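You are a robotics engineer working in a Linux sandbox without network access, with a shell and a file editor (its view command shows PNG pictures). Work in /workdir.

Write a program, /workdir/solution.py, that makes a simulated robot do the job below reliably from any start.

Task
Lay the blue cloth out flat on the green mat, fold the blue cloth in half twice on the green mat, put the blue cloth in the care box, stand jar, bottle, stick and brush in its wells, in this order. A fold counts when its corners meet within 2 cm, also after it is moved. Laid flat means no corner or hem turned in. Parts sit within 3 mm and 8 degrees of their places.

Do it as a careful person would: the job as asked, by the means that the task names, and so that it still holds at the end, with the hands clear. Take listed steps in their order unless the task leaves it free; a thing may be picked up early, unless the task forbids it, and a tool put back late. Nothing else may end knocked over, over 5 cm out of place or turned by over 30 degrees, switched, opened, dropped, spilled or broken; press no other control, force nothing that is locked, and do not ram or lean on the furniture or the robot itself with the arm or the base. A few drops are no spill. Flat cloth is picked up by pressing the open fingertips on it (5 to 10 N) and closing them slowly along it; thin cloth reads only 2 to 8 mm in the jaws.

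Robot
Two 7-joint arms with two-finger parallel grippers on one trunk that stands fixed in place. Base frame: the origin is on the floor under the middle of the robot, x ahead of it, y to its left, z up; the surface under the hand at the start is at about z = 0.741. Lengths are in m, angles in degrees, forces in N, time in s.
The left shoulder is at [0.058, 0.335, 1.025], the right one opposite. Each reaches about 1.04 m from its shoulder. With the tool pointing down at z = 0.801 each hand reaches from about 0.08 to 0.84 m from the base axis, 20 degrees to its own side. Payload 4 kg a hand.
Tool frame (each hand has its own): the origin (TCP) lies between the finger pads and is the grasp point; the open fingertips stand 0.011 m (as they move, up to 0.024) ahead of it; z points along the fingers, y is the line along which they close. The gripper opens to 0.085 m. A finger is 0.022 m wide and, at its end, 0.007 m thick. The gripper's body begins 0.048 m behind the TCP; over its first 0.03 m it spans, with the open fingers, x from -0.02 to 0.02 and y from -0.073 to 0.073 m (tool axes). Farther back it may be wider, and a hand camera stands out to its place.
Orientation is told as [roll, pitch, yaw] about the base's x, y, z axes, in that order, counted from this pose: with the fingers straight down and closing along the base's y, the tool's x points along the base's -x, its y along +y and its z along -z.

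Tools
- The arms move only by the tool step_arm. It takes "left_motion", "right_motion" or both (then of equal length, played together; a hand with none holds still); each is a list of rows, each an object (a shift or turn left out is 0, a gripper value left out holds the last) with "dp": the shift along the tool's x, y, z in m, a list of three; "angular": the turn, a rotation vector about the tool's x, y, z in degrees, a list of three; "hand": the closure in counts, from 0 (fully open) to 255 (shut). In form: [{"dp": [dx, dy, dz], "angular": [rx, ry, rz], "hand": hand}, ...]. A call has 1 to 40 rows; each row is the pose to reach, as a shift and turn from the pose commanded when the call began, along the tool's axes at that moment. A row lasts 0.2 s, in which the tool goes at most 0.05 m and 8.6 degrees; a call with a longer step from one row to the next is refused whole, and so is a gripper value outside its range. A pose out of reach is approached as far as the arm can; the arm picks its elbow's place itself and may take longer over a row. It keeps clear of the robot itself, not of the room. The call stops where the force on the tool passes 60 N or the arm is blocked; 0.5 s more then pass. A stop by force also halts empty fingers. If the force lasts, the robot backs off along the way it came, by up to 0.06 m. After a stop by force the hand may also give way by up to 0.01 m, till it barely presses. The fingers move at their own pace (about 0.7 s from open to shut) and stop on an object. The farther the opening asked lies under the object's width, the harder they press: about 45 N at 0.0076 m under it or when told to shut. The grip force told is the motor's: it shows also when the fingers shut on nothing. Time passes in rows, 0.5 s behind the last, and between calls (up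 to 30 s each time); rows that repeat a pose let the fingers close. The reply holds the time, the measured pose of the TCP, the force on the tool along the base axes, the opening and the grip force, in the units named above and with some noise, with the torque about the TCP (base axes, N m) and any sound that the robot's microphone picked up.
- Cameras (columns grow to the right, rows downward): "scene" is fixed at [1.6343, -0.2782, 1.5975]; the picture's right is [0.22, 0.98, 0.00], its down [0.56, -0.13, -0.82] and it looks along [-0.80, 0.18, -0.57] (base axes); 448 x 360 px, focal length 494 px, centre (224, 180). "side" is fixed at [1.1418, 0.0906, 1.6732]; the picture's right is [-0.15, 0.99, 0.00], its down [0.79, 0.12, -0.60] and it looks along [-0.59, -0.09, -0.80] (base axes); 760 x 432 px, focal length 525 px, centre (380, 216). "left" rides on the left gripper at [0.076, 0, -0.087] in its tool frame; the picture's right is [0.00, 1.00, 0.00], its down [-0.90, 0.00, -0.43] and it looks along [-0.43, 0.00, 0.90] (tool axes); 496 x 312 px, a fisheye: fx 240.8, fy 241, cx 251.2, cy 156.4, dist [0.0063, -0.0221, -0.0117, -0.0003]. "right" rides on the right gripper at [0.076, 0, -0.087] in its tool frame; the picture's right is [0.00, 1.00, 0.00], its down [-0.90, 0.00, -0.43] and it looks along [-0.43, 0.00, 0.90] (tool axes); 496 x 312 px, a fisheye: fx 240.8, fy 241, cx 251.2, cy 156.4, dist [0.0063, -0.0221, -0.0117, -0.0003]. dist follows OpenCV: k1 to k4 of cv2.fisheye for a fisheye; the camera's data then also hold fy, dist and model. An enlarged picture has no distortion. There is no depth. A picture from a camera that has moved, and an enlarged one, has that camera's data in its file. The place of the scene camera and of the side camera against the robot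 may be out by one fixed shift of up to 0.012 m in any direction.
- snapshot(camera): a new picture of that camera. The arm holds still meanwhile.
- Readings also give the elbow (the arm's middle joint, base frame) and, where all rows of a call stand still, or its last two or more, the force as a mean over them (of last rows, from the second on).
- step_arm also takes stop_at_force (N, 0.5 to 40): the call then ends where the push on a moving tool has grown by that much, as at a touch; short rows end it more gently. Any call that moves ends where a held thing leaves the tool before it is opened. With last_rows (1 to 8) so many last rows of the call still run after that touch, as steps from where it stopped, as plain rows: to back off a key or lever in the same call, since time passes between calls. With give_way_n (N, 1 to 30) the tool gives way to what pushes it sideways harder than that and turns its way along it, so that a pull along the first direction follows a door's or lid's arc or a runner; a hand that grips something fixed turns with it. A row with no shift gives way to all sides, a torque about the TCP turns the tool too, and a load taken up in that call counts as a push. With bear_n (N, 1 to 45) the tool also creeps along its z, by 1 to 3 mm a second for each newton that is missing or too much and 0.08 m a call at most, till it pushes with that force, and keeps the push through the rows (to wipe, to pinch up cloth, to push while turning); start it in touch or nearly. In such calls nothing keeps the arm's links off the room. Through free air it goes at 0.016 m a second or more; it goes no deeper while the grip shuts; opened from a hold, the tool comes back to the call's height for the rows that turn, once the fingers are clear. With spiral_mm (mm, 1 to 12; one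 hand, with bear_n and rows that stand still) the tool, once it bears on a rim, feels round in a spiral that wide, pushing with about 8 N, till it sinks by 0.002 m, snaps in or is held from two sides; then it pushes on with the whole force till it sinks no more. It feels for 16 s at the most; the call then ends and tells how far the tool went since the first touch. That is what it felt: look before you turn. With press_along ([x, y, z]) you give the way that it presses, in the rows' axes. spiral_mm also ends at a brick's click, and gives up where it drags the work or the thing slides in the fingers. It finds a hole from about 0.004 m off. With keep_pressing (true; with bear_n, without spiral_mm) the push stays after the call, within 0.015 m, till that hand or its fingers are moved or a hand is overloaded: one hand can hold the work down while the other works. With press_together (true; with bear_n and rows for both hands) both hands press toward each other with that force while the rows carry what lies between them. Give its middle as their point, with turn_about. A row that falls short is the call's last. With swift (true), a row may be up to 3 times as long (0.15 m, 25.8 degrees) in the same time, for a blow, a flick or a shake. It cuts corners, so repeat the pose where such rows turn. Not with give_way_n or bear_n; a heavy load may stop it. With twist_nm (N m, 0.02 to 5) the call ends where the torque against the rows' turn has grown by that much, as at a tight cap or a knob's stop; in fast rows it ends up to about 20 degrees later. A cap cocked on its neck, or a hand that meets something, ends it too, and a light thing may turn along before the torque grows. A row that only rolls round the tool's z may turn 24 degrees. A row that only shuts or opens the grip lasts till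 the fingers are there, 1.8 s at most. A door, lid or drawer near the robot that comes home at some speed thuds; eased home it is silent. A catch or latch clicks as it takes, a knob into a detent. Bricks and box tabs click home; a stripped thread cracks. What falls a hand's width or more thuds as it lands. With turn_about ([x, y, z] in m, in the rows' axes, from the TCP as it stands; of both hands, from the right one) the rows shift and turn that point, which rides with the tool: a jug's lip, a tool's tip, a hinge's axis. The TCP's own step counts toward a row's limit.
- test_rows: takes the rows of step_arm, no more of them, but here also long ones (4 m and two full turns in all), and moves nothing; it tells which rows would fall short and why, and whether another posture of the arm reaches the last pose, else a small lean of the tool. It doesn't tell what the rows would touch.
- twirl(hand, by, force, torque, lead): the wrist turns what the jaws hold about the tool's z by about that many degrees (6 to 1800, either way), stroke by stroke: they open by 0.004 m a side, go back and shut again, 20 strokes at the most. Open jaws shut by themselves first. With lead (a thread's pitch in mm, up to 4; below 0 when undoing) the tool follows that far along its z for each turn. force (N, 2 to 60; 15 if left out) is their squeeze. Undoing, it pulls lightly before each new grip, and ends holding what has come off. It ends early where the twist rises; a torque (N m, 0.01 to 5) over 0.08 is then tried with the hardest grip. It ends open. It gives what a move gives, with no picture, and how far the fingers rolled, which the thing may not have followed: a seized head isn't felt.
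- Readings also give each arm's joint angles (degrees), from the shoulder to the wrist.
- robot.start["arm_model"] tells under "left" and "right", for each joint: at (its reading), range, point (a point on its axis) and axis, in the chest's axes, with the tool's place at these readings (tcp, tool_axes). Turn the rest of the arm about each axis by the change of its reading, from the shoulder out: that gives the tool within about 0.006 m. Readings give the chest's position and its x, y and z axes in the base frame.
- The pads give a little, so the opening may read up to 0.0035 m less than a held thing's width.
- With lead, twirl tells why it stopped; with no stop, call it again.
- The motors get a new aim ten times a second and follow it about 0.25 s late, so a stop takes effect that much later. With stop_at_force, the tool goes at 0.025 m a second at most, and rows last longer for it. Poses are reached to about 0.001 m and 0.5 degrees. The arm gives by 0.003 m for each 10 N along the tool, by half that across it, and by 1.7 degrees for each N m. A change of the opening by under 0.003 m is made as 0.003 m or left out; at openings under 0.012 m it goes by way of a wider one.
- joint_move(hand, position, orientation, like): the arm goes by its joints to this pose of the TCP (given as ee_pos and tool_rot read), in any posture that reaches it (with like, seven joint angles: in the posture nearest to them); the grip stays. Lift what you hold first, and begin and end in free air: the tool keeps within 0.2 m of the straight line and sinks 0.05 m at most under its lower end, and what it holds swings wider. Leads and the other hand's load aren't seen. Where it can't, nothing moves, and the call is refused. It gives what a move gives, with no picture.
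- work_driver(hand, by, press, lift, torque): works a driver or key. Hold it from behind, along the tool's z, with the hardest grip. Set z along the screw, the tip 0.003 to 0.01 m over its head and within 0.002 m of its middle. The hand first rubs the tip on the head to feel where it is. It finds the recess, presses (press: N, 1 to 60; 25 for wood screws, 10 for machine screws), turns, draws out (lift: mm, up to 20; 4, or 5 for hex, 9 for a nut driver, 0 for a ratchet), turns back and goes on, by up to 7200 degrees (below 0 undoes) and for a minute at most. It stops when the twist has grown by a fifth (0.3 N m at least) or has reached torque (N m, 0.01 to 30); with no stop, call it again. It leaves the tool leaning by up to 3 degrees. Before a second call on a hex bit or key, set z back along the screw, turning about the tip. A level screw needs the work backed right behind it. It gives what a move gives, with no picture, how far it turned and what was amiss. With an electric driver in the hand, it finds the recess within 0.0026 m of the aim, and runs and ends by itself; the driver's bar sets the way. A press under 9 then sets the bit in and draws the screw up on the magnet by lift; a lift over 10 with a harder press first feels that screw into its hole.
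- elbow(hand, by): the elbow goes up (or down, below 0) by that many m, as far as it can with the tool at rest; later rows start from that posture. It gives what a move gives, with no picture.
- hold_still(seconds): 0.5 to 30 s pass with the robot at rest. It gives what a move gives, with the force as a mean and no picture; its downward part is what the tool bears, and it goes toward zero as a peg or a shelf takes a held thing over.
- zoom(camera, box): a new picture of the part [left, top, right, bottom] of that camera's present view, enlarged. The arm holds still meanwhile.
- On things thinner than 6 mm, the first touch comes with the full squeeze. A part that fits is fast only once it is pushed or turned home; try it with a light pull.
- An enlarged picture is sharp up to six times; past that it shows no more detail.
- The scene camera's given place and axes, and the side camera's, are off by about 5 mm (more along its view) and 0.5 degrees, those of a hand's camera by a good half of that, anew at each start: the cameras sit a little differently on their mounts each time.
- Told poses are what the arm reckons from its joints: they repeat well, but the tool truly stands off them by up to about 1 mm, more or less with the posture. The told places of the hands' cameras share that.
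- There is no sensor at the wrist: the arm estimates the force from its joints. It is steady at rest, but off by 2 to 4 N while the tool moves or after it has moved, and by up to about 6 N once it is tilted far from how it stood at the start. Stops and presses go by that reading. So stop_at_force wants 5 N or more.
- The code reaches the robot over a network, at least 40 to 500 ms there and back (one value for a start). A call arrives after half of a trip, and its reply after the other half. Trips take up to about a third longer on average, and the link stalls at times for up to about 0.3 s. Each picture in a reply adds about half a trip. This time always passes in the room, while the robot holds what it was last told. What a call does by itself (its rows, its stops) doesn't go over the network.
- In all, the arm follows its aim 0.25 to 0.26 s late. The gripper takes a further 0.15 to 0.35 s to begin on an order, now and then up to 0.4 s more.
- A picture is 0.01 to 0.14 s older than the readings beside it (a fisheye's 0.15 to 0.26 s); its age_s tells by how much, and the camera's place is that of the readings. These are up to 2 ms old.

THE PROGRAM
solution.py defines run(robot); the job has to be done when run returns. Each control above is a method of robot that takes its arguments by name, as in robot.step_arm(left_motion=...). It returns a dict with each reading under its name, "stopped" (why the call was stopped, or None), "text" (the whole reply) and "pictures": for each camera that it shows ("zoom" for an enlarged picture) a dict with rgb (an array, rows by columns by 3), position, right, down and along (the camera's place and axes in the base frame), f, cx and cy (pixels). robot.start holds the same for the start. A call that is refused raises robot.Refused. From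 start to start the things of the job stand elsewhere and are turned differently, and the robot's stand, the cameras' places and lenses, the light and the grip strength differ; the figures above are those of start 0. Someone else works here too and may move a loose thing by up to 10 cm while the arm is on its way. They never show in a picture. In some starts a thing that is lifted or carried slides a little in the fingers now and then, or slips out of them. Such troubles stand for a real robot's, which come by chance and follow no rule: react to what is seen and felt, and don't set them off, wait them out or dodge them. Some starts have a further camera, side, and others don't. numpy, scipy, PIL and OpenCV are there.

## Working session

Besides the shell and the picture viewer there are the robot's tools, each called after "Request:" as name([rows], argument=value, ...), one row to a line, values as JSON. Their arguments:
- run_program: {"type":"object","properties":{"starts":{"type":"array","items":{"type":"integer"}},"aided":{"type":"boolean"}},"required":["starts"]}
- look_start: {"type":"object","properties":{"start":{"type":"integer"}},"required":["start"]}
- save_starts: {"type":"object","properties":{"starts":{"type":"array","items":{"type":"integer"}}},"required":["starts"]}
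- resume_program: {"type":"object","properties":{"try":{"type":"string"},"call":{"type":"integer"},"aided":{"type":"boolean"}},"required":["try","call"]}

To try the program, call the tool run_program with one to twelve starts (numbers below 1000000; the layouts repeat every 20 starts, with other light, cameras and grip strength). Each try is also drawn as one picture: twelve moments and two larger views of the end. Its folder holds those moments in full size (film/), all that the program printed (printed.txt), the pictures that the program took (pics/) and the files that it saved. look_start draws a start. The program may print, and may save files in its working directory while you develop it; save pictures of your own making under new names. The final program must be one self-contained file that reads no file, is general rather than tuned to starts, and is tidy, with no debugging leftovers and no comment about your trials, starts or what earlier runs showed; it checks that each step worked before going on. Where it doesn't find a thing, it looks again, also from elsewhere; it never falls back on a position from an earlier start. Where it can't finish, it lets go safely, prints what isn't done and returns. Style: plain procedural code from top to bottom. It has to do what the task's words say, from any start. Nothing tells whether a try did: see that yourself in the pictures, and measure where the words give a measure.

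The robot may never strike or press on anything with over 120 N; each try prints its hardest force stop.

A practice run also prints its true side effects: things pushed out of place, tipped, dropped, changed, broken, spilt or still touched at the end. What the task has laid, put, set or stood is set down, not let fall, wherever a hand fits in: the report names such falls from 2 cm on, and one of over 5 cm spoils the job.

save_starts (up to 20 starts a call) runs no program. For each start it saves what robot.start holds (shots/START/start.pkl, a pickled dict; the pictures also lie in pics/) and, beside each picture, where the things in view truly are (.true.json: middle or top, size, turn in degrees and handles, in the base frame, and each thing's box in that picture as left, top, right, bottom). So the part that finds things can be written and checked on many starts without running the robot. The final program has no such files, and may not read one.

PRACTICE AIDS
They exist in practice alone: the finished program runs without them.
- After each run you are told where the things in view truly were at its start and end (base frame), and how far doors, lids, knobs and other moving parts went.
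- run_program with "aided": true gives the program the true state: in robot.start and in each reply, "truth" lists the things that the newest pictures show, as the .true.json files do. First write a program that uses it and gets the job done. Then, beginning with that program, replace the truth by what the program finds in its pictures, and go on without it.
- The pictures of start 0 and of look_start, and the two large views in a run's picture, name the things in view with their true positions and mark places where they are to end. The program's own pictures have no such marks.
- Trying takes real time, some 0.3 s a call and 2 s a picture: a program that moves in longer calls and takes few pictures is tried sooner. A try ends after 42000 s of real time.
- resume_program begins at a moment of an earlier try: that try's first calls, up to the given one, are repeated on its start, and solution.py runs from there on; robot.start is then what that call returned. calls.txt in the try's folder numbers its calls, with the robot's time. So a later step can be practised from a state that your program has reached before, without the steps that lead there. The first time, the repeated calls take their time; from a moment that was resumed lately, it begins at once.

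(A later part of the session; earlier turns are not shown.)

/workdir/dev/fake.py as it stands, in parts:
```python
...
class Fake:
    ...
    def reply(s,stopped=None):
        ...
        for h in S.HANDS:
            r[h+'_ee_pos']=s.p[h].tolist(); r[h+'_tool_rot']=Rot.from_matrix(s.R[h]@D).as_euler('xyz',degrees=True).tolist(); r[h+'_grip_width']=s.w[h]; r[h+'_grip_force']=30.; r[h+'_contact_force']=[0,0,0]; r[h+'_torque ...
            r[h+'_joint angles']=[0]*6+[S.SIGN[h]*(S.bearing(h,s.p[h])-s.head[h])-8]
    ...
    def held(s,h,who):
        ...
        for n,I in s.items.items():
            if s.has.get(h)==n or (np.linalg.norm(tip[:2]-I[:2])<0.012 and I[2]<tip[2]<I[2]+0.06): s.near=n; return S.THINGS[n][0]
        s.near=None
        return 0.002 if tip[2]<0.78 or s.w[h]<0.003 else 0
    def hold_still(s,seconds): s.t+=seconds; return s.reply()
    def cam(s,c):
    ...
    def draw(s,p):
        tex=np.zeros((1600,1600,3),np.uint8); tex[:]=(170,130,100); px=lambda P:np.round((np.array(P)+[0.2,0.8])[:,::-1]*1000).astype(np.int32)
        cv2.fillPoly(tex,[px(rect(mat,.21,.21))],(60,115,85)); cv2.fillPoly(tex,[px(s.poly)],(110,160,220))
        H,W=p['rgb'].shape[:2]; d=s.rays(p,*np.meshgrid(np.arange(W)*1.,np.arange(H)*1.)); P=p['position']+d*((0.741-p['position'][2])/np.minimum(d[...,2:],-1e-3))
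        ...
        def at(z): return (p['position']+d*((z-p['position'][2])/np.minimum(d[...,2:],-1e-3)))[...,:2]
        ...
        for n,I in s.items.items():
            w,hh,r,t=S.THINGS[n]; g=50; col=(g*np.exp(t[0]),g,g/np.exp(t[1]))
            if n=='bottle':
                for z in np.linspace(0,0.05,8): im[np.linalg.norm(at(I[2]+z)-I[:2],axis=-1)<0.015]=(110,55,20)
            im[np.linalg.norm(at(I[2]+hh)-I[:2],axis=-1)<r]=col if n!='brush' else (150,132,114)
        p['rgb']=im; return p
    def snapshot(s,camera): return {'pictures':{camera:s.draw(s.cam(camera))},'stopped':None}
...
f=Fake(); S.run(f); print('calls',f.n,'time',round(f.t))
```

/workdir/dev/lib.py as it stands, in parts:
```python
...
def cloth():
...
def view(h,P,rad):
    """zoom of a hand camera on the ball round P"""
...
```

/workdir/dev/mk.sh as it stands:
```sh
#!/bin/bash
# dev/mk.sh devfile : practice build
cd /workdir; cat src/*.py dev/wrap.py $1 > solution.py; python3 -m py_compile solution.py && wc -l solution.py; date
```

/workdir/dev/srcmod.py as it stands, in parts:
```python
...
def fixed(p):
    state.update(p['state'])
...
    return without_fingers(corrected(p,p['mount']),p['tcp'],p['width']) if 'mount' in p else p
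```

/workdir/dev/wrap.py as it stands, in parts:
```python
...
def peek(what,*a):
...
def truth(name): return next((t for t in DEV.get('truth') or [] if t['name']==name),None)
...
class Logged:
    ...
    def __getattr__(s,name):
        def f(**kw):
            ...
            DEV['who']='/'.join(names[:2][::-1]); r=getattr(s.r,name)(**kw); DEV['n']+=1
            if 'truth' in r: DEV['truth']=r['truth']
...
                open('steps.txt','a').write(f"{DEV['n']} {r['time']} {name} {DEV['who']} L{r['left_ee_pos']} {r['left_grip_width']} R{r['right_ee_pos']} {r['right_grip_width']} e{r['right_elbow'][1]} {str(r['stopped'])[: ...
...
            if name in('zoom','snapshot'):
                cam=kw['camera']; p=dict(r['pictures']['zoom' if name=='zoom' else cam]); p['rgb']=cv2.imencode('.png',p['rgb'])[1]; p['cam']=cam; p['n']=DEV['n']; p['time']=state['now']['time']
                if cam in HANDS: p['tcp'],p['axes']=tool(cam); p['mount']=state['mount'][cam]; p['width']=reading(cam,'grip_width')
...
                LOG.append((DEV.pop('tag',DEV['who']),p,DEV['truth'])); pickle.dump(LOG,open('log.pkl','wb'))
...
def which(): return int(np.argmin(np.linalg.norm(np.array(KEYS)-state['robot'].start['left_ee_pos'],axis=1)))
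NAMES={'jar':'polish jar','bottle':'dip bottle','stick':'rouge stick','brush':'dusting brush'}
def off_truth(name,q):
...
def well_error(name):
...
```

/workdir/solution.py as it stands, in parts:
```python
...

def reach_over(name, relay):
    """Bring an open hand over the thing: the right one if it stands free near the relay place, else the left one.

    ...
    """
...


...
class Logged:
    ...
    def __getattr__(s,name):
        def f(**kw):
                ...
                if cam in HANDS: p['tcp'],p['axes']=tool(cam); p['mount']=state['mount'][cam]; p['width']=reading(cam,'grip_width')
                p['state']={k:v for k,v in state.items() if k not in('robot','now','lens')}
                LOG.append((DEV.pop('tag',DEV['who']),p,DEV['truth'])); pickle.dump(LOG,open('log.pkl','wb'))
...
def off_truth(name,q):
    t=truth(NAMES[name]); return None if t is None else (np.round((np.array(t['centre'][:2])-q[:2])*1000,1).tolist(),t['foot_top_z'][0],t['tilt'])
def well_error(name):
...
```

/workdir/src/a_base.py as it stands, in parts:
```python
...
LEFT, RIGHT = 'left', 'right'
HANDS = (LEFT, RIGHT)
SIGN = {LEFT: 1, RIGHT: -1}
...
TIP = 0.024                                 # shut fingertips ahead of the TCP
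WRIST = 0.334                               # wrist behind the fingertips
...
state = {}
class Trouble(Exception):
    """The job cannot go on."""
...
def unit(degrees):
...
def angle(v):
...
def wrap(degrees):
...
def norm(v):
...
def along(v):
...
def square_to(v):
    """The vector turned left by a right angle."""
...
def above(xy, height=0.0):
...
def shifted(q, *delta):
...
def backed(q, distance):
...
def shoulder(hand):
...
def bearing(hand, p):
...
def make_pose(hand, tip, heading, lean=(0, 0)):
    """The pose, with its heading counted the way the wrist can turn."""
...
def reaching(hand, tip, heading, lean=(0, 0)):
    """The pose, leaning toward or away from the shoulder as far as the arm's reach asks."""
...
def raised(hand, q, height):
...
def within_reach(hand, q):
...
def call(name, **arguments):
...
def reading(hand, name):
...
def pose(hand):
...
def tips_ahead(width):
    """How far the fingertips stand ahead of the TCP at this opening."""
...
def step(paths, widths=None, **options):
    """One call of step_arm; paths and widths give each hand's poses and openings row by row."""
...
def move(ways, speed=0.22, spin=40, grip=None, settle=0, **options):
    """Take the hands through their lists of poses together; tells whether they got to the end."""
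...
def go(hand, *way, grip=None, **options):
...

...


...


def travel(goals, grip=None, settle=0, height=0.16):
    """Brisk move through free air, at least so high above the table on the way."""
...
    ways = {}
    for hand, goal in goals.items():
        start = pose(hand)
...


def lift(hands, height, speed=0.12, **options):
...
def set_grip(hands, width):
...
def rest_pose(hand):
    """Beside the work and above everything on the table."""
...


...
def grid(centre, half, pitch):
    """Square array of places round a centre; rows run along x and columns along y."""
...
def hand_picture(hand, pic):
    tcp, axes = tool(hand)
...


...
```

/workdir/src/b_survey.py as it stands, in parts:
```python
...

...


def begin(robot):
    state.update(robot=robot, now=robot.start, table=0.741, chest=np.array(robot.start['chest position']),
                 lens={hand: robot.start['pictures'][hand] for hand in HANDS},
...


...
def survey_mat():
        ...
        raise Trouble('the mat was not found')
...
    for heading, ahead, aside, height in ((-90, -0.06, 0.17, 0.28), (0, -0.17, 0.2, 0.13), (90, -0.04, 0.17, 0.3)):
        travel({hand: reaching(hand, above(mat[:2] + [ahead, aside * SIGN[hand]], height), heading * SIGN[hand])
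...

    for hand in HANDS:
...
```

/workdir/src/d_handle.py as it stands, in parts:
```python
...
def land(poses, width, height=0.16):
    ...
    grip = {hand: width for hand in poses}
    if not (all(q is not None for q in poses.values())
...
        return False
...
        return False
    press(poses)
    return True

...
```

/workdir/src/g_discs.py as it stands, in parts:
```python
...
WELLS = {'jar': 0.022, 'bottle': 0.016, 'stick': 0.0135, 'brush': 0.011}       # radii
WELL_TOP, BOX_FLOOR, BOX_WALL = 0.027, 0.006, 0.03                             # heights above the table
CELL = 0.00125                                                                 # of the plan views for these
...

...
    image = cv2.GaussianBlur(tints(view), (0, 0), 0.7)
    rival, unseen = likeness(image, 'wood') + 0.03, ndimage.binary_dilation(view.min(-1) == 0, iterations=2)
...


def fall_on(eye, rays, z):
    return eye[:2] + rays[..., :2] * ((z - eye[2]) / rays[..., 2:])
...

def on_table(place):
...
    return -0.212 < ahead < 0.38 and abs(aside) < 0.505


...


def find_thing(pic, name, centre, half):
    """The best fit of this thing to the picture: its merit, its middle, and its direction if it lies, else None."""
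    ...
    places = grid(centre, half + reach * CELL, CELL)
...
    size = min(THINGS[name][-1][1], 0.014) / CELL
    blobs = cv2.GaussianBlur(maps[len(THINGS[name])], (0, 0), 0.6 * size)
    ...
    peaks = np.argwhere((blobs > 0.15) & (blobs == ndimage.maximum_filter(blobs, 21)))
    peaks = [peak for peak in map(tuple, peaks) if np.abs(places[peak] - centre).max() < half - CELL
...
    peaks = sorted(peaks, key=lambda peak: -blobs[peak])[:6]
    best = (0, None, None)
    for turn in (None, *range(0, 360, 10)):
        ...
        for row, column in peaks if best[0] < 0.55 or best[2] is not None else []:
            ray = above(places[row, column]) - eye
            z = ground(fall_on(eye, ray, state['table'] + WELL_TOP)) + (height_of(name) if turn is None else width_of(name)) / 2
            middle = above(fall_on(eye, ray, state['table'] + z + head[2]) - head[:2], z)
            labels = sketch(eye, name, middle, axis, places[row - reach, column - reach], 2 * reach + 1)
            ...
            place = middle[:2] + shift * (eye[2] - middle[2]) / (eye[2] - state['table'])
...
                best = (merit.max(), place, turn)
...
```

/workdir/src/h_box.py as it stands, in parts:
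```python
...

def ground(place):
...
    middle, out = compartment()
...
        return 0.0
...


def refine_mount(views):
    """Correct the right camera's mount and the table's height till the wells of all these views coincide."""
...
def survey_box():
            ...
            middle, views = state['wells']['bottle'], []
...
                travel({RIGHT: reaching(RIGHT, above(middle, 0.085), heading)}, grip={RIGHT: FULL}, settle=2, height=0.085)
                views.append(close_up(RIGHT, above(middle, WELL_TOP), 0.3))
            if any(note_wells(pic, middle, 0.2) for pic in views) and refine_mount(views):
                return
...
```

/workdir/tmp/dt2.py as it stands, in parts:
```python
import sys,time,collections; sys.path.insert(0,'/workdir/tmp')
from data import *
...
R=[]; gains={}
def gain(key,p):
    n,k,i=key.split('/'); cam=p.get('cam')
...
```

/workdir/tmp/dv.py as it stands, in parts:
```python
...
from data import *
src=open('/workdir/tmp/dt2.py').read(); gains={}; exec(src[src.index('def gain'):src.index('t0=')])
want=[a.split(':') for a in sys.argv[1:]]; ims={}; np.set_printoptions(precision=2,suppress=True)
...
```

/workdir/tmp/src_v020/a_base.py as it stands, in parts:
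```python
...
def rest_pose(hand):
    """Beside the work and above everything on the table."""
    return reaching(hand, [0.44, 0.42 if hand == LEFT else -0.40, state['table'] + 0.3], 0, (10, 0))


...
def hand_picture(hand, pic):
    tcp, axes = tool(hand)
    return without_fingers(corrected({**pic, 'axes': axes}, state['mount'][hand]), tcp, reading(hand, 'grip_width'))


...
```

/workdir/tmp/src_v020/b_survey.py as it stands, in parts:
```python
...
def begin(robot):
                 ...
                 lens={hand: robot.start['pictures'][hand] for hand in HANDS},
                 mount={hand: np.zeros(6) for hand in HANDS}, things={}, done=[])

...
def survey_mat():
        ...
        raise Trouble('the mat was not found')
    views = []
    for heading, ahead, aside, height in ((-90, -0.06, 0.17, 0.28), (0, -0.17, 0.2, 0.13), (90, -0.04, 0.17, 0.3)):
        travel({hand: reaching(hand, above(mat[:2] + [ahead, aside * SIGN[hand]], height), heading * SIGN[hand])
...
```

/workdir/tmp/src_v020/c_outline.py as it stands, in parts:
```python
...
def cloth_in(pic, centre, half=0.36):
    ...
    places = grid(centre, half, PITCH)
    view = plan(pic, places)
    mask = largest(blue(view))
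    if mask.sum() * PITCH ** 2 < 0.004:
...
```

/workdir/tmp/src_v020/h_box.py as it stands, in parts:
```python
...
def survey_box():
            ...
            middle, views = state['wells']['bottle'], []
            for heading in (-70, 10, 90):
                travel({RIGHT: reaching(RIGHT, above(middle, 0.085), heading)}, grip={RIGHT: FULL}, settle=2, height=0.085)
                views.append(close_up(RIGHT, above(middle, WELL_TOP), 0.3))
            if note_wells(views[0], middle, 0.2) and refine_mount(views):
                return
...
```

```bash
cd /workdir && python3 - <<'E'
s=open('src/a_base.py').read()
s=s.replace('''def travel(goals, grip=None, settle=0, height=0.16):
    """Brisk move through free air, at least so high above the table on the way."""
    ways = {}
''','''def swivel(hand):
    """How far the elbow has swung outward from its highest place."""
    line = along(backed(pose(hand), WRIST)[:3] - shoulder(hand))
    side, elbow = along(np.cross([0, 0, 1], line)), reading(hand, 'elbow') - shoulder(hand)
    return SIGN[hand] * angle([elbow @ np.cross(line, side), elbow @ side])


def raise_elbows(hands):
    """Turning a hand swings its elbow; keep both clear of each other, and the right one of the wall."""
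    for hand in 2 * list(hands):
        if not -40 < swivel(hand) < (16 if hand == RIGHT else 40):
            call('elbow', hand=hand, by=0.3)


def travel(goals, grip=None, settle=0, height=0.16):
    """Brisk move through free air, at least so high above the table on the way."""
    if RIGHT in goals and goals[RIGHT][1] < state['mat'][1] - 0.22 and goals[RIGHT][3] > pose(RIGHT)[3] + 35:
        travel({**goals, RIGHT: reaching(RIGHT, above(state['mat'] - 0.12, 0.18), goals[RIGHT][3])}, grip)
    raise_elbows(goals)
    ways = {}
''')
s=s.replace('''    return reaching(hand, [0.44, 0.42 if hand == LEFT else -0.40, state['table'] + 0.3], 0, (10, 0))
''','''    if hand == LEFT:
        return reaching(LEFT, above([0.44, 0.42], 0.3), 0, (10, 0))
    return reaching(RIGHT, above([0.44, state['mat'][1] - 0.38], 0.3), np.clip(pose(RIGHT)[3], -90, 0), (10, 0))
''')
s=s.replace('''    return without_fingers(corrected({**pic, 'axes': axes}, state['mount'][hand]), tcp, reading(hand, 'grip_width'))
''','''    pic = {**pic, 'axes': axes, 'rgb': (pic['rgb'] * state['balance'][hand]).astype(np.float32)}
    return without_fingers(corrected(pic, state['mount'][hand]), tcp, reading(hand, 'grip_width'))
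''')
open('src/a_base.py','w').write(s)

s=open('src/b_survey.py').read()
s=s.replace("""def begin(robot):""","""MAT_GREEN = np.array([86, 124, 99])         # the hand cameras' colours are scaled to show the mat so


def begin(robot):""")
s=s.replace("""                 mount={hand: np.zeros(6) for hand in HANDS}, things={}, done=[])""","""                 mount={hand: np.zeros(6) for hand in HANDS}, balance={hand: 1 for hand in HANDS},
                 mat=np.zeros(2), things={}, done=[])""")
s=s.replace("""    views = []
    for heading, ahead""","""    state['mat'], views = mat[:2], []
    for heading, ahead""")
s+="""    for hand in HANDS:
        seen = np.vstack([pic['rgb'][green(pic['rgb'])] for camera, pic in views if camera == hand])
        state['balance'][hand] = MAT_GREEN / np.median(seen, axis=0)
"""
open('src/b_survey.py','w').write(s)

s=open('src/d_handle.py').read()
s=s.replace('''    if not (all(q is not None for q in poses.values())
            and travel({hand: raised(hand, q, 0.045) for hand, q in poses.items()}, grip=grip, height=height)
            and move({hand: [shifted(q, 0, 0, 0.006)] for hand, q in poses.items()}, speed=0.1, grip=grip)):
        return False
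''','''    if not (all(q is not None for q in poses.values())
            and travel({hand: raised(hand, q, 0.045) for hand, q in poses.items()}, grip=grip, height=height)):
        return False
    raise_elbows(poses)
    if not move({hand: [shifted(q, 0, 0, 0.006)] for hand, q in poses.items()}, speed=0.1, grip=grip):
        return False
''')
open('src/d_handle.py','w').write(s)

s=open('src/g_discs.py').read()
s=s[:s.index("\n\ndef ground")]
s=s.replace('''def fall_on(''','''def band_maps(view, name):
    """For each band of a thing, numbered from 1, how surely each cell of the view shows it."""
    image = cv2.GaussianBlur(tints(view), (0, 0), 0.7)
    rival, unseen = likeness(image, 'wood') + 0.03, ndimage.binary_dilation(view.min(-1) == 0, iterations=2)
    fits = {k: likeness(image, band[2]) for k, band in enumerate(THINGS[name], 1) if band[2]}
    return {k: np.where(unseen, np.float32(0.3), fit / (fit + rival)) for k, fit in fits.items()}


def fall_on(''')
a=s.index("    view = plan(pic, places)\n"); b=s.index("    size = min(")
s=s[:a]+"    maps = band_maps(plan(pic, places), name)\n"+s[b:]
s=s.replace("""            ray = above(places[row, column]) - eye
            floor = ground(fall_on(eye, ray, state['table'] + WELL_TOP))
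            z = floor + (""","""            ray = above(places[row, column]) - eye
            z = ground(fall_on(eye, ray, state['table'] + WELL_TOP)) + (""")
s=s.replace("""            sound = on_table(place + head[:2]) and on_table(place - head[:2]) and (turn is not None or floor < WELL_TOP)
            if sound and merit.max() > best[0]:""","""            if merit.max() > best[0] and on_table(place + head[:2]) and on_table(place - head[:2]):""")
s=s.replace("""    peaks = [peak for peak in map(tuple, peaks) if np.abs(places[peak] - centre).max() < half - CELL
             and any(on_table(fall_on(eye, above(places[peak]) - eye, state['table'] + z)) for z in (0, 0.07))]
    peaks = sorted(peaks, key=lambda peak: -blobs[peak])[:6]
""","""    peaks = [peak for peak in map(tuple, peaks) if np.abs(places[peak] - centre).max() < half - CELL
             and could_be_thing(eye, above(places[peak]) - eye)]
    peaks = sorted(peaks, key=lambda peak: -blobs[peak])[:6]
""")
s=s.replace('''def find_thing(''','''def on_table(place):
    ahead, aside = place - state['mat']
    return -0.212 < ahead < 0.38 and abs(aside) < 0.505


def could_be_thing(eye, ray):
    """Whether the ray passes low over the table, and not into an empty well."""
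    low, rim, high = (fall_on(eye, ray, state['table'] + z) for z in (0, WELL_TOP, 0.07))
    return (on_table(low) or on_table(high)) and all(
        norm(rim - place) > WELLS[name] for name, place in state['wells'].items() if name not in state['done'])


def find_thing(''')
open('src/g_discs.py','w').write(s)

s=open('src/h_box.py').read()
s=s.replace('''def refine_mount(''','''def ground(place):
    """Height of what a thing would rest on at this place: the table, the wells' block or the stowed cloth."""
    middle, out = compartment()
    ahead, aside = (place - middle) @ out, (place - middle) @ square_to(out)
    if abs(aside) > 0.107 or not -0.18 < ahead < 0.107:
        return 0.0
    return WELL_TOP if ahead < -0.103 else BOX_FLOOR + 0.008


def refine_mount(''')
s=s.replace("for heading in (-70, 10, 90):","for heading in (90, 10, -70):")
s=s.replace("if note_wells(views[0], middle, 0.2) and","if any(note_wells(pic, middle, 0.2) for pic in views) and")
open('src/h_box.py','w').write(s)
E
cat > src/i_things.py <<'E'

# ---------------------------------------------------------------- standing the things in their wells

HOLD = 0.031            # fingertips above the foot of a standing thing
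LEEWAY = 0.018          # opening beyond a thing's width
SLANT = 55              # lean of the hand that takes a lying thing to set it up
LOW = 0.016             # its fingertips from that thing's foot


def relay():
    """The place on the mat where things pass from hand to hand."""
    return on_mat([0.49, state['mat'][1] - 0.02], 0.15)


def note_things(pic, centre, half):
    """Take down where the picture shows the things that are not in their wells yet; tells which it shows."""
    fits = {name: find_thing(pic, name, centre, half) for name in THINGS if name not in state['done']}
    found = {name: (place, turn) for name, (merit, place, turn) in fits.items()
             if merit > (0.47 if name in state['things'] else 0.38)
             and not any(other > merit and norm(there - place) < 0.02 for other, there, _ in fits.values())}
    peek('say', 'fits', *[(name, round(float(m), 2), turn, off_truth(name, p)) for name, (m, p, turn) in fits.items() if m > 0.3])
    state['things'].update(found)
    return found


def room(name, places, heading, extent):
    """The least gap between the other things and an oblong of this extent at any of these places."""
    axes = np.array([unit(heading), unit(heading + 90)])
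    return min([norm(np.maximum(np.abs((there - np.atleast_2d(places)) @ axes.T) - extent, 0)).min()
                - (width_of(other) if turn is None else height_of(other)) / 2
                for other, (there, turn) in state['things'].items() if other != name] + [0.02])


def hold_pose(hand, name, place, heading, lean=0, foot=0.0):
    """Pose that holds the thing standing at this place."""
    q = make_pose(hand, above(place, foot + HOLD + 0.012), heading, lean * unit(heading))
    return backed(q, tips_ahead(width_of(name)) - TIP - 0.012)


def roomy_pose(hand, name, place):
    """The hold on a standing thing that also reaches the relay place and leaves the fingers most room, if any."""
    best, choice = -np.inf, None
    for heading in bearing(hand, place) + np.arange(-90, 91, 10):
        leans = [lean for lean in sorted(range(-39, 40, 3), key=abs)
                 if all(within_reach(hand, hold_pose(hand, name, p, heading, lean)) for p in (place, relay()))]
        if leans:
            merit = room(name, place, heading, [0.014, (width_of(name) + LEEWAY) / 2 + 0.02])
            merit -= 0.0005 * abs(leans[0]) + 0.00002 * abs(heading - bearing(hand, place))
            if merit > best:
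                best, choice = merit, hold_pose(hand, name, place, heading, leans[0], ground(place))
    return choice


def has(hand, name):
    return abs(reading(hand, 'grip_width') - width_of(name)) < 0.005


def take(hand, name, q):
    """Come down round the thing and shut the fingers on it; tells whether they have it."""
    lying = state['things'][name][1] is not None
    go(hand, raised(hand, q, width_of(name) + 0.01 if lying else height_of(name) - HOLD + 0.01), speed=0.1)
    if not go(hand, q, speed=0.05, stop_at_force=8):
        if not lying or pose(hand)[2] > q[2] + 0.012:
            return False
        go(hand, shifted(pose(hand), 0, 0, 0.004), speed=0.05)
    set_grip([hand], 0)
    peek('say', 'take', hand, name, reading(hand, 'grip_width'), pose(hand)[2] - q[2], off_truth(name, q))
    return has(hand, name)


def release(hand, name):
    set_grip([hand], width_of(name) + 0.01)
    go(hand, backed(pose(hand), 0.065), speed=0.12)


def bring(hand, name, goal):
    """Carry the thing low to a pose, round the other things or else over them; tells whether it is still held."""
    start, lying = pose(hand), state['things'][name][1] is not None
    extent = [0.055, 0.055] if lying else [width_of(name) / 2, width_of(name) / 2 + 0.016]
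    vias = [start[:2] + far * unit(way) for far in (0.002, 0.05, 0.1, 0.2) for way in range(0, 360, 15)]
    vias = [via for via in vias if on_table(via) and 0.005 < room(
        name, np.vstack([np.linspace(start[:2], via, 20), np.linspace(via, goal[:2], 40)]), start[3], extent)]
    via = min(vias, key=lambda via: norm(via - start[:2]) + norm(goal[:2] - via), default=start[:2])
    boxed = any(ground(place) for place in np.linspace(start[:2], via, 5)) or ground(goal[:2])
    up = shifted(start, 0, 0, (0.095 if not vias else BOX_WALL + 0.016 if boxed else 0.02) - ground(start[:2]))
    go(hand, up, np.r_[via, up[2:]], np.r_[goal[:2], max(goal[2], up[2]), goal[3:]], goal, speed=0.15, settle=1)
    return has(hand, name)


def set_down(hand, name, q):
    if bring(hand, name, shifted(q, 0, 0, 0.014)):
        go(hand, shifted(q, 0, 0, -0.002), speed=0.015, stop_at_force=6)


def pass_on(hand, name):
    """Stand the thing on the relay place."""
    q = pose(hand)
    set_down(hand, name, hold_pose(hand, name, relay(), q[3], q[4:] @ unit(q[3]), 0.001))


def turn_round(hand, name):
    """Lay the lying thing on the relay place, square to the right arm."""
    q, out = pose(hand), bearing(hand, relay())
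    heading = out + wrap(2 * (bearing(RIGHT, relay()) + 90 - out)) / 2
    lean = (q[4:] @ unit(q[3])) * unit(heading)
    set_down(hand, name, make_pose(hand, above(relay(), 0.003 + 0.0002 * norm(lean)), heading, lean))


def set_upright(hand, name):
    """Swing the lying thing up by a right angle and stand it on the mat."""
    q = pose(hand)
    end = np.r_[above(q, LOW), q[3], (SLANT - 90) * unit(q[3])]
    go(hand, shifted(q, 0, 0, 0.025), shifted(end, 0, 0, 0.025), shifted(end, 0, 0, 0.012), speed=0.1)
    if has(hand, name):
        go(hand, shifted(end, 0, 0, -0.008), speed=0.012, stop_at_force=5)


def seat(name):
    """Feel the held thing down into its well; tells whether it went in."""
    q = hold_pose(RIGHT, name, state['wells'][name], pose(RIGHT)[3], foot=BOX_FLOOR)
    depth = WELL_TOP - BOX_FLOOR
    if not go(RIGHT, shifted(q, 0, 0, depth + 0.018), speed=0.1, settle=2):
        return False
    go(RIGHT, shifted(q, 0, 0, depth + 0.012), speed=0.03, settle=1)
    peek('say', 'aim', name, pose(RIGHT)[:2] - q[:2], off_truth(name, q), well_error(name))
    go(RIGHT, shifted(q, 0, 0, -0.0015), speed=0.012, stop_at_force=6)
    peek('say', 'down', pose(RIGHT)[:3] - q[:3], reading(RIGHT, 'contact_force'))
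    if has(RIGHT, name) and pose(RIGHT)[2] > q[2] + depth - 0.008:
        step({RIGHT: [pose(RIGHT)] * 2}, bear_n=8, spiral_mm=3)
        peek('say', 'spiral', pose(RIGHT)[:3] - q[:3], state['now']['stopped'])
    return has(RIGHT, name) and pose(RIGHT)[2] < q[2] + depth - 0.008


def look_at_well(name):
    """From beside the well, take down where it is now; tells by how much it has moved, or None if it is not seen."""
    well = state['wells'][name]
    for radius, half in ((0.05, 0.03), (0.3, 0.15)):
        pic = close_up(RIGHT, above(well, WELL_TOP), radius)
        place = find_well(pic, name, well, half)
        if place is not None:
            shift = centred(pic, place, WELLS[name], WELL_TOP) - well
            state['wells'] = {other: there + shift for other, there in state['wells'].items()}
            state['things'].update({other: (state['wells'][other], None) for other in state['done']})
            peek('say', 'well', radius, shift)
            return norm(shift)
    return None


def put_in_well(hand, name):
    """Centre the held thing by a second, crosswise grip, bring it beside its well, look, and put it in."""
    out, height = compartment()[1], BOX_WALL + 0.016
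    q = make_pose(hand, [*state['things'][name][0], pose(hand)[2]], angle(out) + 90)
    set_grip([hand], width_of(name) + 0.01)
    go(hand, q, spin=80, speed=0.1, settle=1)
    set_grip([hand], 0)
    if not has(hand, name):
        return
    raise_elbows([hand])
    beside = 0.065 * out - 0.01 * square_to(out)
    for _ in range(3):
        if not bring(hand, name, hold_pose(hand, name, state['wells'][name] + beside, q[3], foot=height)):
            return
        moved = look_at_well(name)
        if moved is None:
            survey_box(name)
        elif moved < 0.02:
            if seat(name) or not has(hand, name):
                return
            go(hand, *[hold_pose(hand, name, place, q[3], foot=height)
                       for place in (pose(hand), state['wells'][name] + beside)], speed=0.08)
            break
    pass_on(hand, name)


def in_well(name):
    """Whether the right hand, from over the well, sees the thing's top right above it."""
    well, (top, radius, _) = state['wells'][name], THINGS[name][-1]
    travel({RIGHT: hold_pose(RIGHT, name, well, pose(RIGHT)[3], foot=0.085)}, {RIGHT: 0.06}, settle=1, height=0.11)
    pic = close_up(RIGHT, above(well, 0.05), 0.06)
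    place = centred(pic, well, radius, BOX_FLOOR + top)
    fill = band_maps(plan(pic, grid(well, 0.6 * radius, CELL), BOX_FLOOR + top), name)[len(THINGS[name])].mean()
    peek('say', 'in well', name, fill, place - well, off_truth(name, well))
    return fill > 0.5 and norm(place - well) < 0.005


def next_move(name):
    """The hand that is to take the thing, its pose (None if it cannot reach) and what it is to do with it."""
    place, turn = state['things'][name]
    hand = RIGHT if place[1] < relay()[1] + 0.06 else LEFT
    if turn is None:
        q = hold_pose(RIGHT, name, place, 0, foot=ground(place))
        if room(name, place, 0, [0.05, 0.05]) > 0.01 and within_reach(RIGHT, shifted(q, 0, 0, 0.1)):
            return RIGHT, q, put_in_well
        return hand, roomy_pose(hand, name, place), pass_on
    foot, out = place - unit(turn) * height_of(name) / 2, bearing(hand, place)
    q = make_pose(RIGHT, above(foot + LOW * unit(turn), PAD), turn + 180, -SLANT * unit(turn))
    if norm(place - relay()) < 0.08 and abs(abs(q[3] - bearing(RIGHT, place)) - 90) < 25 and within_reach(RIGHT, q):
        return RIGHT, q, set_upright
    tip = above(foot + 0.026 * unit(turn), ground(place) + 0.003)
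    return hand, reaching(hand, tip, out + wrap(2 * (turn - out)) / 2), turn_round


def reach_over(name):
    """Bring an open hand over the thing, searching for it if need be; tells the next move, or None."""
    hint, searches = state['things'].get(name, [state['mat'] + [0, 0.3]])[0], 0
    for _ in range(20):
        if name not in state['things']:
            note_things(*look_round(hint, searches), 0.25)
            searches += 1
            continue
        place, turn = state['things'][name]
        hand, q, action = next_move(name)
        if q is None:
            return None
        hover = raised(hand, q, 0.075) if turn is None else reaching(hand, above(place, 0.11), q[3])
        other = LEFT if hand == RIGHT else RIGHT
        opening = width_of(name) + LEEWAY + (0 if turn is None else 0.006)
        travel({hand: hover, other: rest_pose(other)}, grip={hand: opening}, settle=2, height=0.13)
        pic = close_up(hand, above(place, 0.03), 0.3)
        if name not in note_things(pic, place, 0.16):
            del state['things'][name]
            continue
        seen, lying = state['things'][name]
        if lying is None:
            top, radius, _ = THINGS[name][-1]
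            state['things'][name] = centred(pic, seen, radius, ground(seen) + top), None
        plan_now = next_move(name)
        if norm(seen - place) < 0.015 and plan_now[::2] == (hand, action) and plan_now[1] is not None:
            raise_elbows([hand])
            return plan_now
    return None


def stand_in_well(name):
    """Work the thing, wherever and however it lies, into the right hand and from there into its well."""
    for _ in range(14):
        found = reach_over(name)
        if found is None:
            break
        hand, q, action = found
        if take(hand, name, q):
            action(hand, name)
        release(hand, name)
        state['things'][name] = backed(pose(hand), -0.065)[:2], None
        if action == put_in_well and norm(pose(hand)[:2] - state['wells'][name]) < 0.08 and in_well(name):
            state['things'][name] = state['wells'][name], None
            state['done'].append(name)
            return
    raise Trouble(f'the {name} could not be stood in its well')
E
python3 - <<'E'
s=open('/workdir/src/i_things.py').read()
s=s.replace("""        if moved is None:
            survey_box(name)
        elif moved < 0.02:
""","""        if moved is None:
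            break
        if moved < 0.02:
""")
open('/workdir/src/i_things.py','w').write(s)
w=open('/workdir/dev/wrap.py').read()
w=w.replace("p['state']={k:v for k,v in state.items() if k not in('robot','now','lens')}","p['state']=pickle.loads(pickle.dumps({k:v for k,v in state.items() if k not in('robot','now','lens')}))")
w=w.replace("            if 'truth' in r: DEV['truth']=r['truth']\n","""            if 'truth' in r: DEV['truth']=r['truth']
            if 'right_elbow' in r:
                open('steps.txt','a').write(f"{DEV['n']} {r['time']} {name} {DEV['who']} L{r['left_ee_pos']} {r['left_grip_width']} R{r['right_ee_pos']} {r['right_grip_width']} e{r['right_elbow'][1]} {str(r['stopped'])[:50]}\\n")
                if state['mat'].any(): DEV['wall']=min(DEV.get('wall',(9,)),(round(float(r['right_elbow'][1]-state['mat'][1]+0.56),3),r['time']))
""")
w=w.replace("t=truth(NAMES[name]); return None if t is None else (np.round((np.array(t['centre'][:2])-q[:2])*1000,1).tolist(),t['foot_top_z'][0],t['tilt'])","t=truth(NAMES[name]); return None if t is None else (np.round((np.array(t['centre'][:2])-q[:2])*1000).astype(int).tolist(),t['foot_top_z'][0],t['tilt'])")
open('/workdir/dev/wrap.py','w').write(w)
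m=open('/workdir/dev/srcmod.py').read()
m=m.replace("    state.update(p['state']); return","    state.update(p['state'])\n    if 'balance' in p['state'] and 'mount' in p: p=dict(p,rgb=(p['rgb']*p['state']['balance'][p['cam']]).astype(np.float32))\n    return")
open('/workdir/dev/srcmod.py','w').write(m)
E
cat > tmp/ce.py <<'E'
import sys; sys.path.insert(0,'/workdir/tmp')
from data import *
src=open('/workdir/tmp/dt2.py').read(); gains={}; exec(src[src.index('def gain'):src.index('t0=')])
np.set_printoptions(precision=1,suppress=True,linewidth=200); E={n:[] for n in THINGS}
for key,tag,p,T in pics((20,)):
    p=dict(p,rgb=p['rgb']*gain(key,p).astype(np.float32))
    if 'in_well/in_well' in tag:
        for name in THINGS:
            well,(top,radius,_)=state['wells'][name],THINGS[name][-1]; t=T.get(N[name])
            if norm(p['tcp'][:2]-well)<0.01: print(key,name,band_maps(plan(p,grid(well,0.6*radius,CELL),BOX_FLOOR+top),name)[len(THINGS[name])].mean().round(2),(centred(p,well,radius,BOX_FLOOR+top)-well)*1000)
    if tag.endswith('reach_over'):
        for name in THINGS:
            t=T.get(N[name])
            if t and t['tilt']<5 and t['foot_top_z'][0]<0.745 and norm(p['tcp'][:2]-t['centre'][:2])<0.03:
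                state['done']=[]; m,P,turn=find_thing(p,name,p['tcp'][:2],0.16); top,radius,_=THINGS[name][-1]; ax=np.array([p['axes'][:2,0],p['axes'][:2,1]])
                E[name].append([m*10,*(ax@(P-t['centre'][:2]))*1000,*(ax@(centred(p,P,radius,top)-t['centre'][:2]))*1000])
for n,v in E.items(): v=np.array(v); print(n,len(v),'min',v.min(0),'mean',v.mean(0),'max',v.max(0))
E
python3 tmp/ce.py
```

```text
20/1/14 bottle 0.96 [0.5 1.1]
20/2/14 jar 0.96 [-0.8 -0.8]
20/6/17 jar 0.97 [-0.1 -2.8]
20/6/26 brush 0.83 [-0.5 -0.1]
20/12/20 jar 0.96 [-0.3 -2. ]
20/13/16 bottle 0.96 [ 0.6 -2.2]
20/13/24 stick 0.96 [ 0.8 -1.9]
20/14/18 jar 0.97 [-0.  -1.7]
20/19/14 bottle 0.96 [-0.4 -2.9]
20/19/23 stick 0.97 [ 0.5 -2. ]
jar 17 min [ 6.  -4.5 -1.  -4.  -1. ] mean [ 6.7 -2.7  0.6 -1.5  0.6] max [ 7.8 -0.7  2.7 -0.   2.2]
bottle 16 min [ 6.2 -4.  -1.9 -2.3 -0.9] mean [ 6.7 -3.   1.1 -1.3  1.2] max [ 7.2 -1.8  2.1 -0.4  2.5]
stick 10 min [ 6.7 -2.6 -1.4 -2.3 -1.5] mean [ 7.7 -1.   0.5 -0.8  0.6] max [8.3 0.3 1.7 0.  2. ]
brush 4 min [ 6.5 -2.7 -1.2  0.8 -0.3] mean [ 6.9 -1.8  0.1  1.5  0.3] max [ 7.1 -1.   1.2  2.5  0.8]
```

```bash
cd /workdir && python3 - <<'E'
s=open('src/g_discs.py').read()
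s=s.replace("WELL_TOP, BOX_FLOOR, BOX_WALL = 0.027, 0.006, 0.03                             # heights above the table","WELL_TOP, WELL_FLOOR, BOX_FLOOR, BOX_WALL = 0.027, 0.009, 0.006, 0.03          # heights above the table")
open('src/g_discs.py','w').write(s)
s=open('src/i_things.py').read()
s=s.replace("BOX_FLOOR","WELL_FLOOR")
s=s.replace("go(RIGHT, shifted(q, 0, 0, -0.0015), speed=0.012","go(RIGHT, shifted(q, 0, 0, -0.002), speed=0.012")
s=s.replace("q[2] + depth - 0.008","q[2] + depth - 0.007")
s=s.replace("pose(hand)[2] > q[2] + 0.012","pose(hand)[2] > q[2] + 0.016")
s=s.replace("ground(place) + 0.003)","max(ground(place) - 0.006, 0.003))")
open('src/i_things.py','w').write(s)
E
cat > dev/u6.py <<'E'
def guarded(f,*a):
    try: return f(*a)
    except Exception as e:
        import traceback; print(f.__name__,state['now']['time'],traceback.format_exc()[-250:] if not isinstance(e,Trouble) else e); raise SystemError
_bring=bring
def bring(hand,name,goal):
    d=DEV.get('drop')
    if d and d[0]==name and (d[1]=='box')==bool(ground(goal[:2])):
        DEV['drop']=None; start=pose(hand); q=start+d[2]*(goal-start); q[2]=max(goal[2],start[2]+0.02)
        if _bring(hand,name,q):
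            go(hand,shifted(q,0,0,0.003,0,*((52 if name=='jar' else 33)*d[3]*unit(q[3]))),speed=0.1)
            set_grip([hand],width_of(name)+0.02); lift([hand],0.07); go(hand,np.r_[pose(hand)[:4],0,0],grip=0); peek('say','DROPPED',off_truth(name,q))
        return False
    return _bring(hand,name,goal)
_travel=travel
def travel(*a,**k):
    if state['now']['time']>DEV.get('limit',1e9): raise Trouble('time limit')
    return _travel(*a,**k)
PLAN={0:(('bottle','brush'),('bottle','mat',0.15,1)),1:(('bottle','stick'),('stick','box',0.95,1)),2:(('jar','brush'),('brush','mat',0.7,1)),3:(('jar','bottle'),('jar','mat',0.8,1)),
 5:(('bottle','stick'),('bottle','box',0.3,1)),6:(('stick','brush'),('brush','box',0.9,1)),8:(('jar','stick'),('stick','box',0.2,-1)),10:(('jar','stick'),('stick','mat',0.5,1)),
 13:(('jar','brush'),('brush','mat',0.1,-1)),14:(('jar','bottle'),('bottle','box',0.9,1)),15:(('jar','bottle','stick','brush'),None),19:(('jar','bottle','stick','brush'),None)}
def run(robot):
    begin(Logged(robot)); names,DEV['drop']=PLAN[which()]; DEV['limit']=230
    try:
        guarded(survey_mat); guarded(survey_box)
        for name in names: guarded(stand_in_well,name)
    except SystemError: pass
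    print(state['done'],'wall',DEV['wall'])
E
bash dev/mk.sh dev/u6.py; python3 - <<'E'
s=open('/workdir/dev/fake.py').read()
s=s.replace("r[h+'_torque']=[0,0,0]","r[h+'_torque']=[0,0,0]; r[h+'_elbow']=((S.shoulder(h)+s.p[h]-0.31*s.R[h][:,2])/2+[0,0,0.3]).tolist() if 'chest' in S.state else [0,0,0]")
s=s.replace("return S.THINGS[n][0]","return S.width_of(n)")
s=s.replace("""            w,hh,r,t=S.THINGS[n]; g=50; col=(g*np.exp(t[0]),g,g/np.exp(t[1]))
            if n=='bottle':
                for z in np.linspace(0,0.05,8): im[np.linalg.norm(at(I[2]+z)-I[:2],axis=-1)<0.015]=(110,55,20)
            im[np.linalg.norm(at(I[2]+hh)-I[:2],axis=-1)<r]=col if n!='brush' else (150,132,114)
""","""            z0=0
            for z1,r,c in S.THINGS[n]:
                t=np.mean(S.SHADES[(c or 'wood').split()[0]],0); g=np.exp(t[2]); col=np.array([g*np.exp(t[0]/2),g,g/np.exp(t[1]/2)])-8
                for z in np.linspace(z0,z1,5): im[np.linalg.norm(at(I[2]+z)-I[:2],axis=-1)<r]=col
                z0=z1
""").replace("(170,130,100)","(160,128,103)").replace("(60,115,85)","(86,124,99)")
s=s.replace("    def hold_still(","    def elbow(s,hand,by): s.t+=1.5; return s.reply()\n    def hold_still(")
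open('/workdir/dev/fake.py','w').write(s)
E
rm -f tmp/notes.txt tmp/steps.txt; timeout 500 python3 dev/fake.py 15; cut -c1-150 tmp/notes.txt | head -30
```

```text
1531 solution.py
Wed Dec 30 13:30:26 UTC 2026
  fake: left heading 172 ['travel', 'travel', 'survey_mat', 'guarded', 'run']
['jar', 'bottle', 'stick', 'brush'] wall (0.174, 157.6)
calls 90 time 168
22.0 refined 12 [-0.0006, -0.0001, 0.0001, -0.0002, 0.0009, 0.0, 0.0001, -0.0] 0.1189 [-0.135, -0.275, -0.135, -0.3334, -0.135, -0.3831, -0.135, -0.42
23.8 fits ('jar', 0.88, None, ([0, 0], 0.74, 0)) ('bottle', 0.78, None, ([0, 0], 0.74, 0)) ('stick', 0.82, None, ([0, 0], 0.74, 0)) ('brush', 0.8, Non
25.8 fits ('jar', 0.89, None, ([1, 0], 0.74, 0))
29.4 take left jar 0.043 0.0 ([-1, 0], 0.74, 0)
41.0 fits ('jar', 0.9, None, ([-123, 442], 0.74, 0))
44.6 take right jar 0.043 0.0 ([-125, 442], 0.74, 0)
51.6 well 0.05 [0.0, 0.0001]
55.0 aim jar [0.0, 0.0] ([-9, 697], 0.74, 0) [0.0, 0.1]
58.6 down [0.0, 0.0, -0.002] [0, 0, 0]
62.0 in well jar 0.9701367 [-0.0013, 0.0017] ([-9, 697], 0.74, 0)
64.6 fits ('bottle', 0.86, None, ([0, 0], 0.74, 0)) ('brush', 0.35, None, ([-149, -63], 0.74, 0))
68.6 take left bottle 0.03 0.0 ([-1, 0], 0.74, 0)
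79.2 fits ('bottle', 0.83, None, ([-16, 327], 0.74, 0)) ('brush', 0.31, None, ([-165, 264], 0.74, 0))
83.2 take right bottle 0.03 0.0 ([-17, 327], 0.74, 0)
90.6 well 0.05 [0.0, -0.0]
94.0 aim bottle [0.0, 0.0] ([98, 640], 0.74, 0) [0.0, 0.0]
97.6 down [0.0, 0.0, -0.002] [0, 0, 0]
101.0 in well bottle 0.9694287 [-0.001, 0.002] ([98, 640], 0.74, 0)
103.6 fits ('stick', 0.83, None, ([0, -1], 0.74, 0)) ('brush', 0.66, None, ([-1, -2], 0.74, 0))
107.2 take left stick 0.025 0.0 ([2, 0], 0.74, 0)
118.4 fits ('stick', 0.85, None, ([-182, 366], 0.74, 0))
122.0 take right stick 0.025 0.0 ([-182, 366], 0.74, 0)
129.8 well 0.05 [0.0001, -0.0001]
133.2 aim stick [0.0, 0.0] ([-67, 729], 0.74, 0) [0.0, 0.0]
136.8 down [0.0, 0.0, -0.002] [0, 0, 0]
140.2 in well stick 0.97059584 [-0.0007, 0.0016] ([-67, 729], 0.74, 0)
143.6 fits ('brush', 0.79, None, ([0, 0], 0.74, 0))
147.6 take right brush 0.02 0.0 ([0, 0], 0.74, 0)
157.6 well 0.05 [-0.0, -0.0]
161.0 aim brush [0.0, 0.0] ([-54, 672], 0.74, 0) [0.0, 0.0]
```

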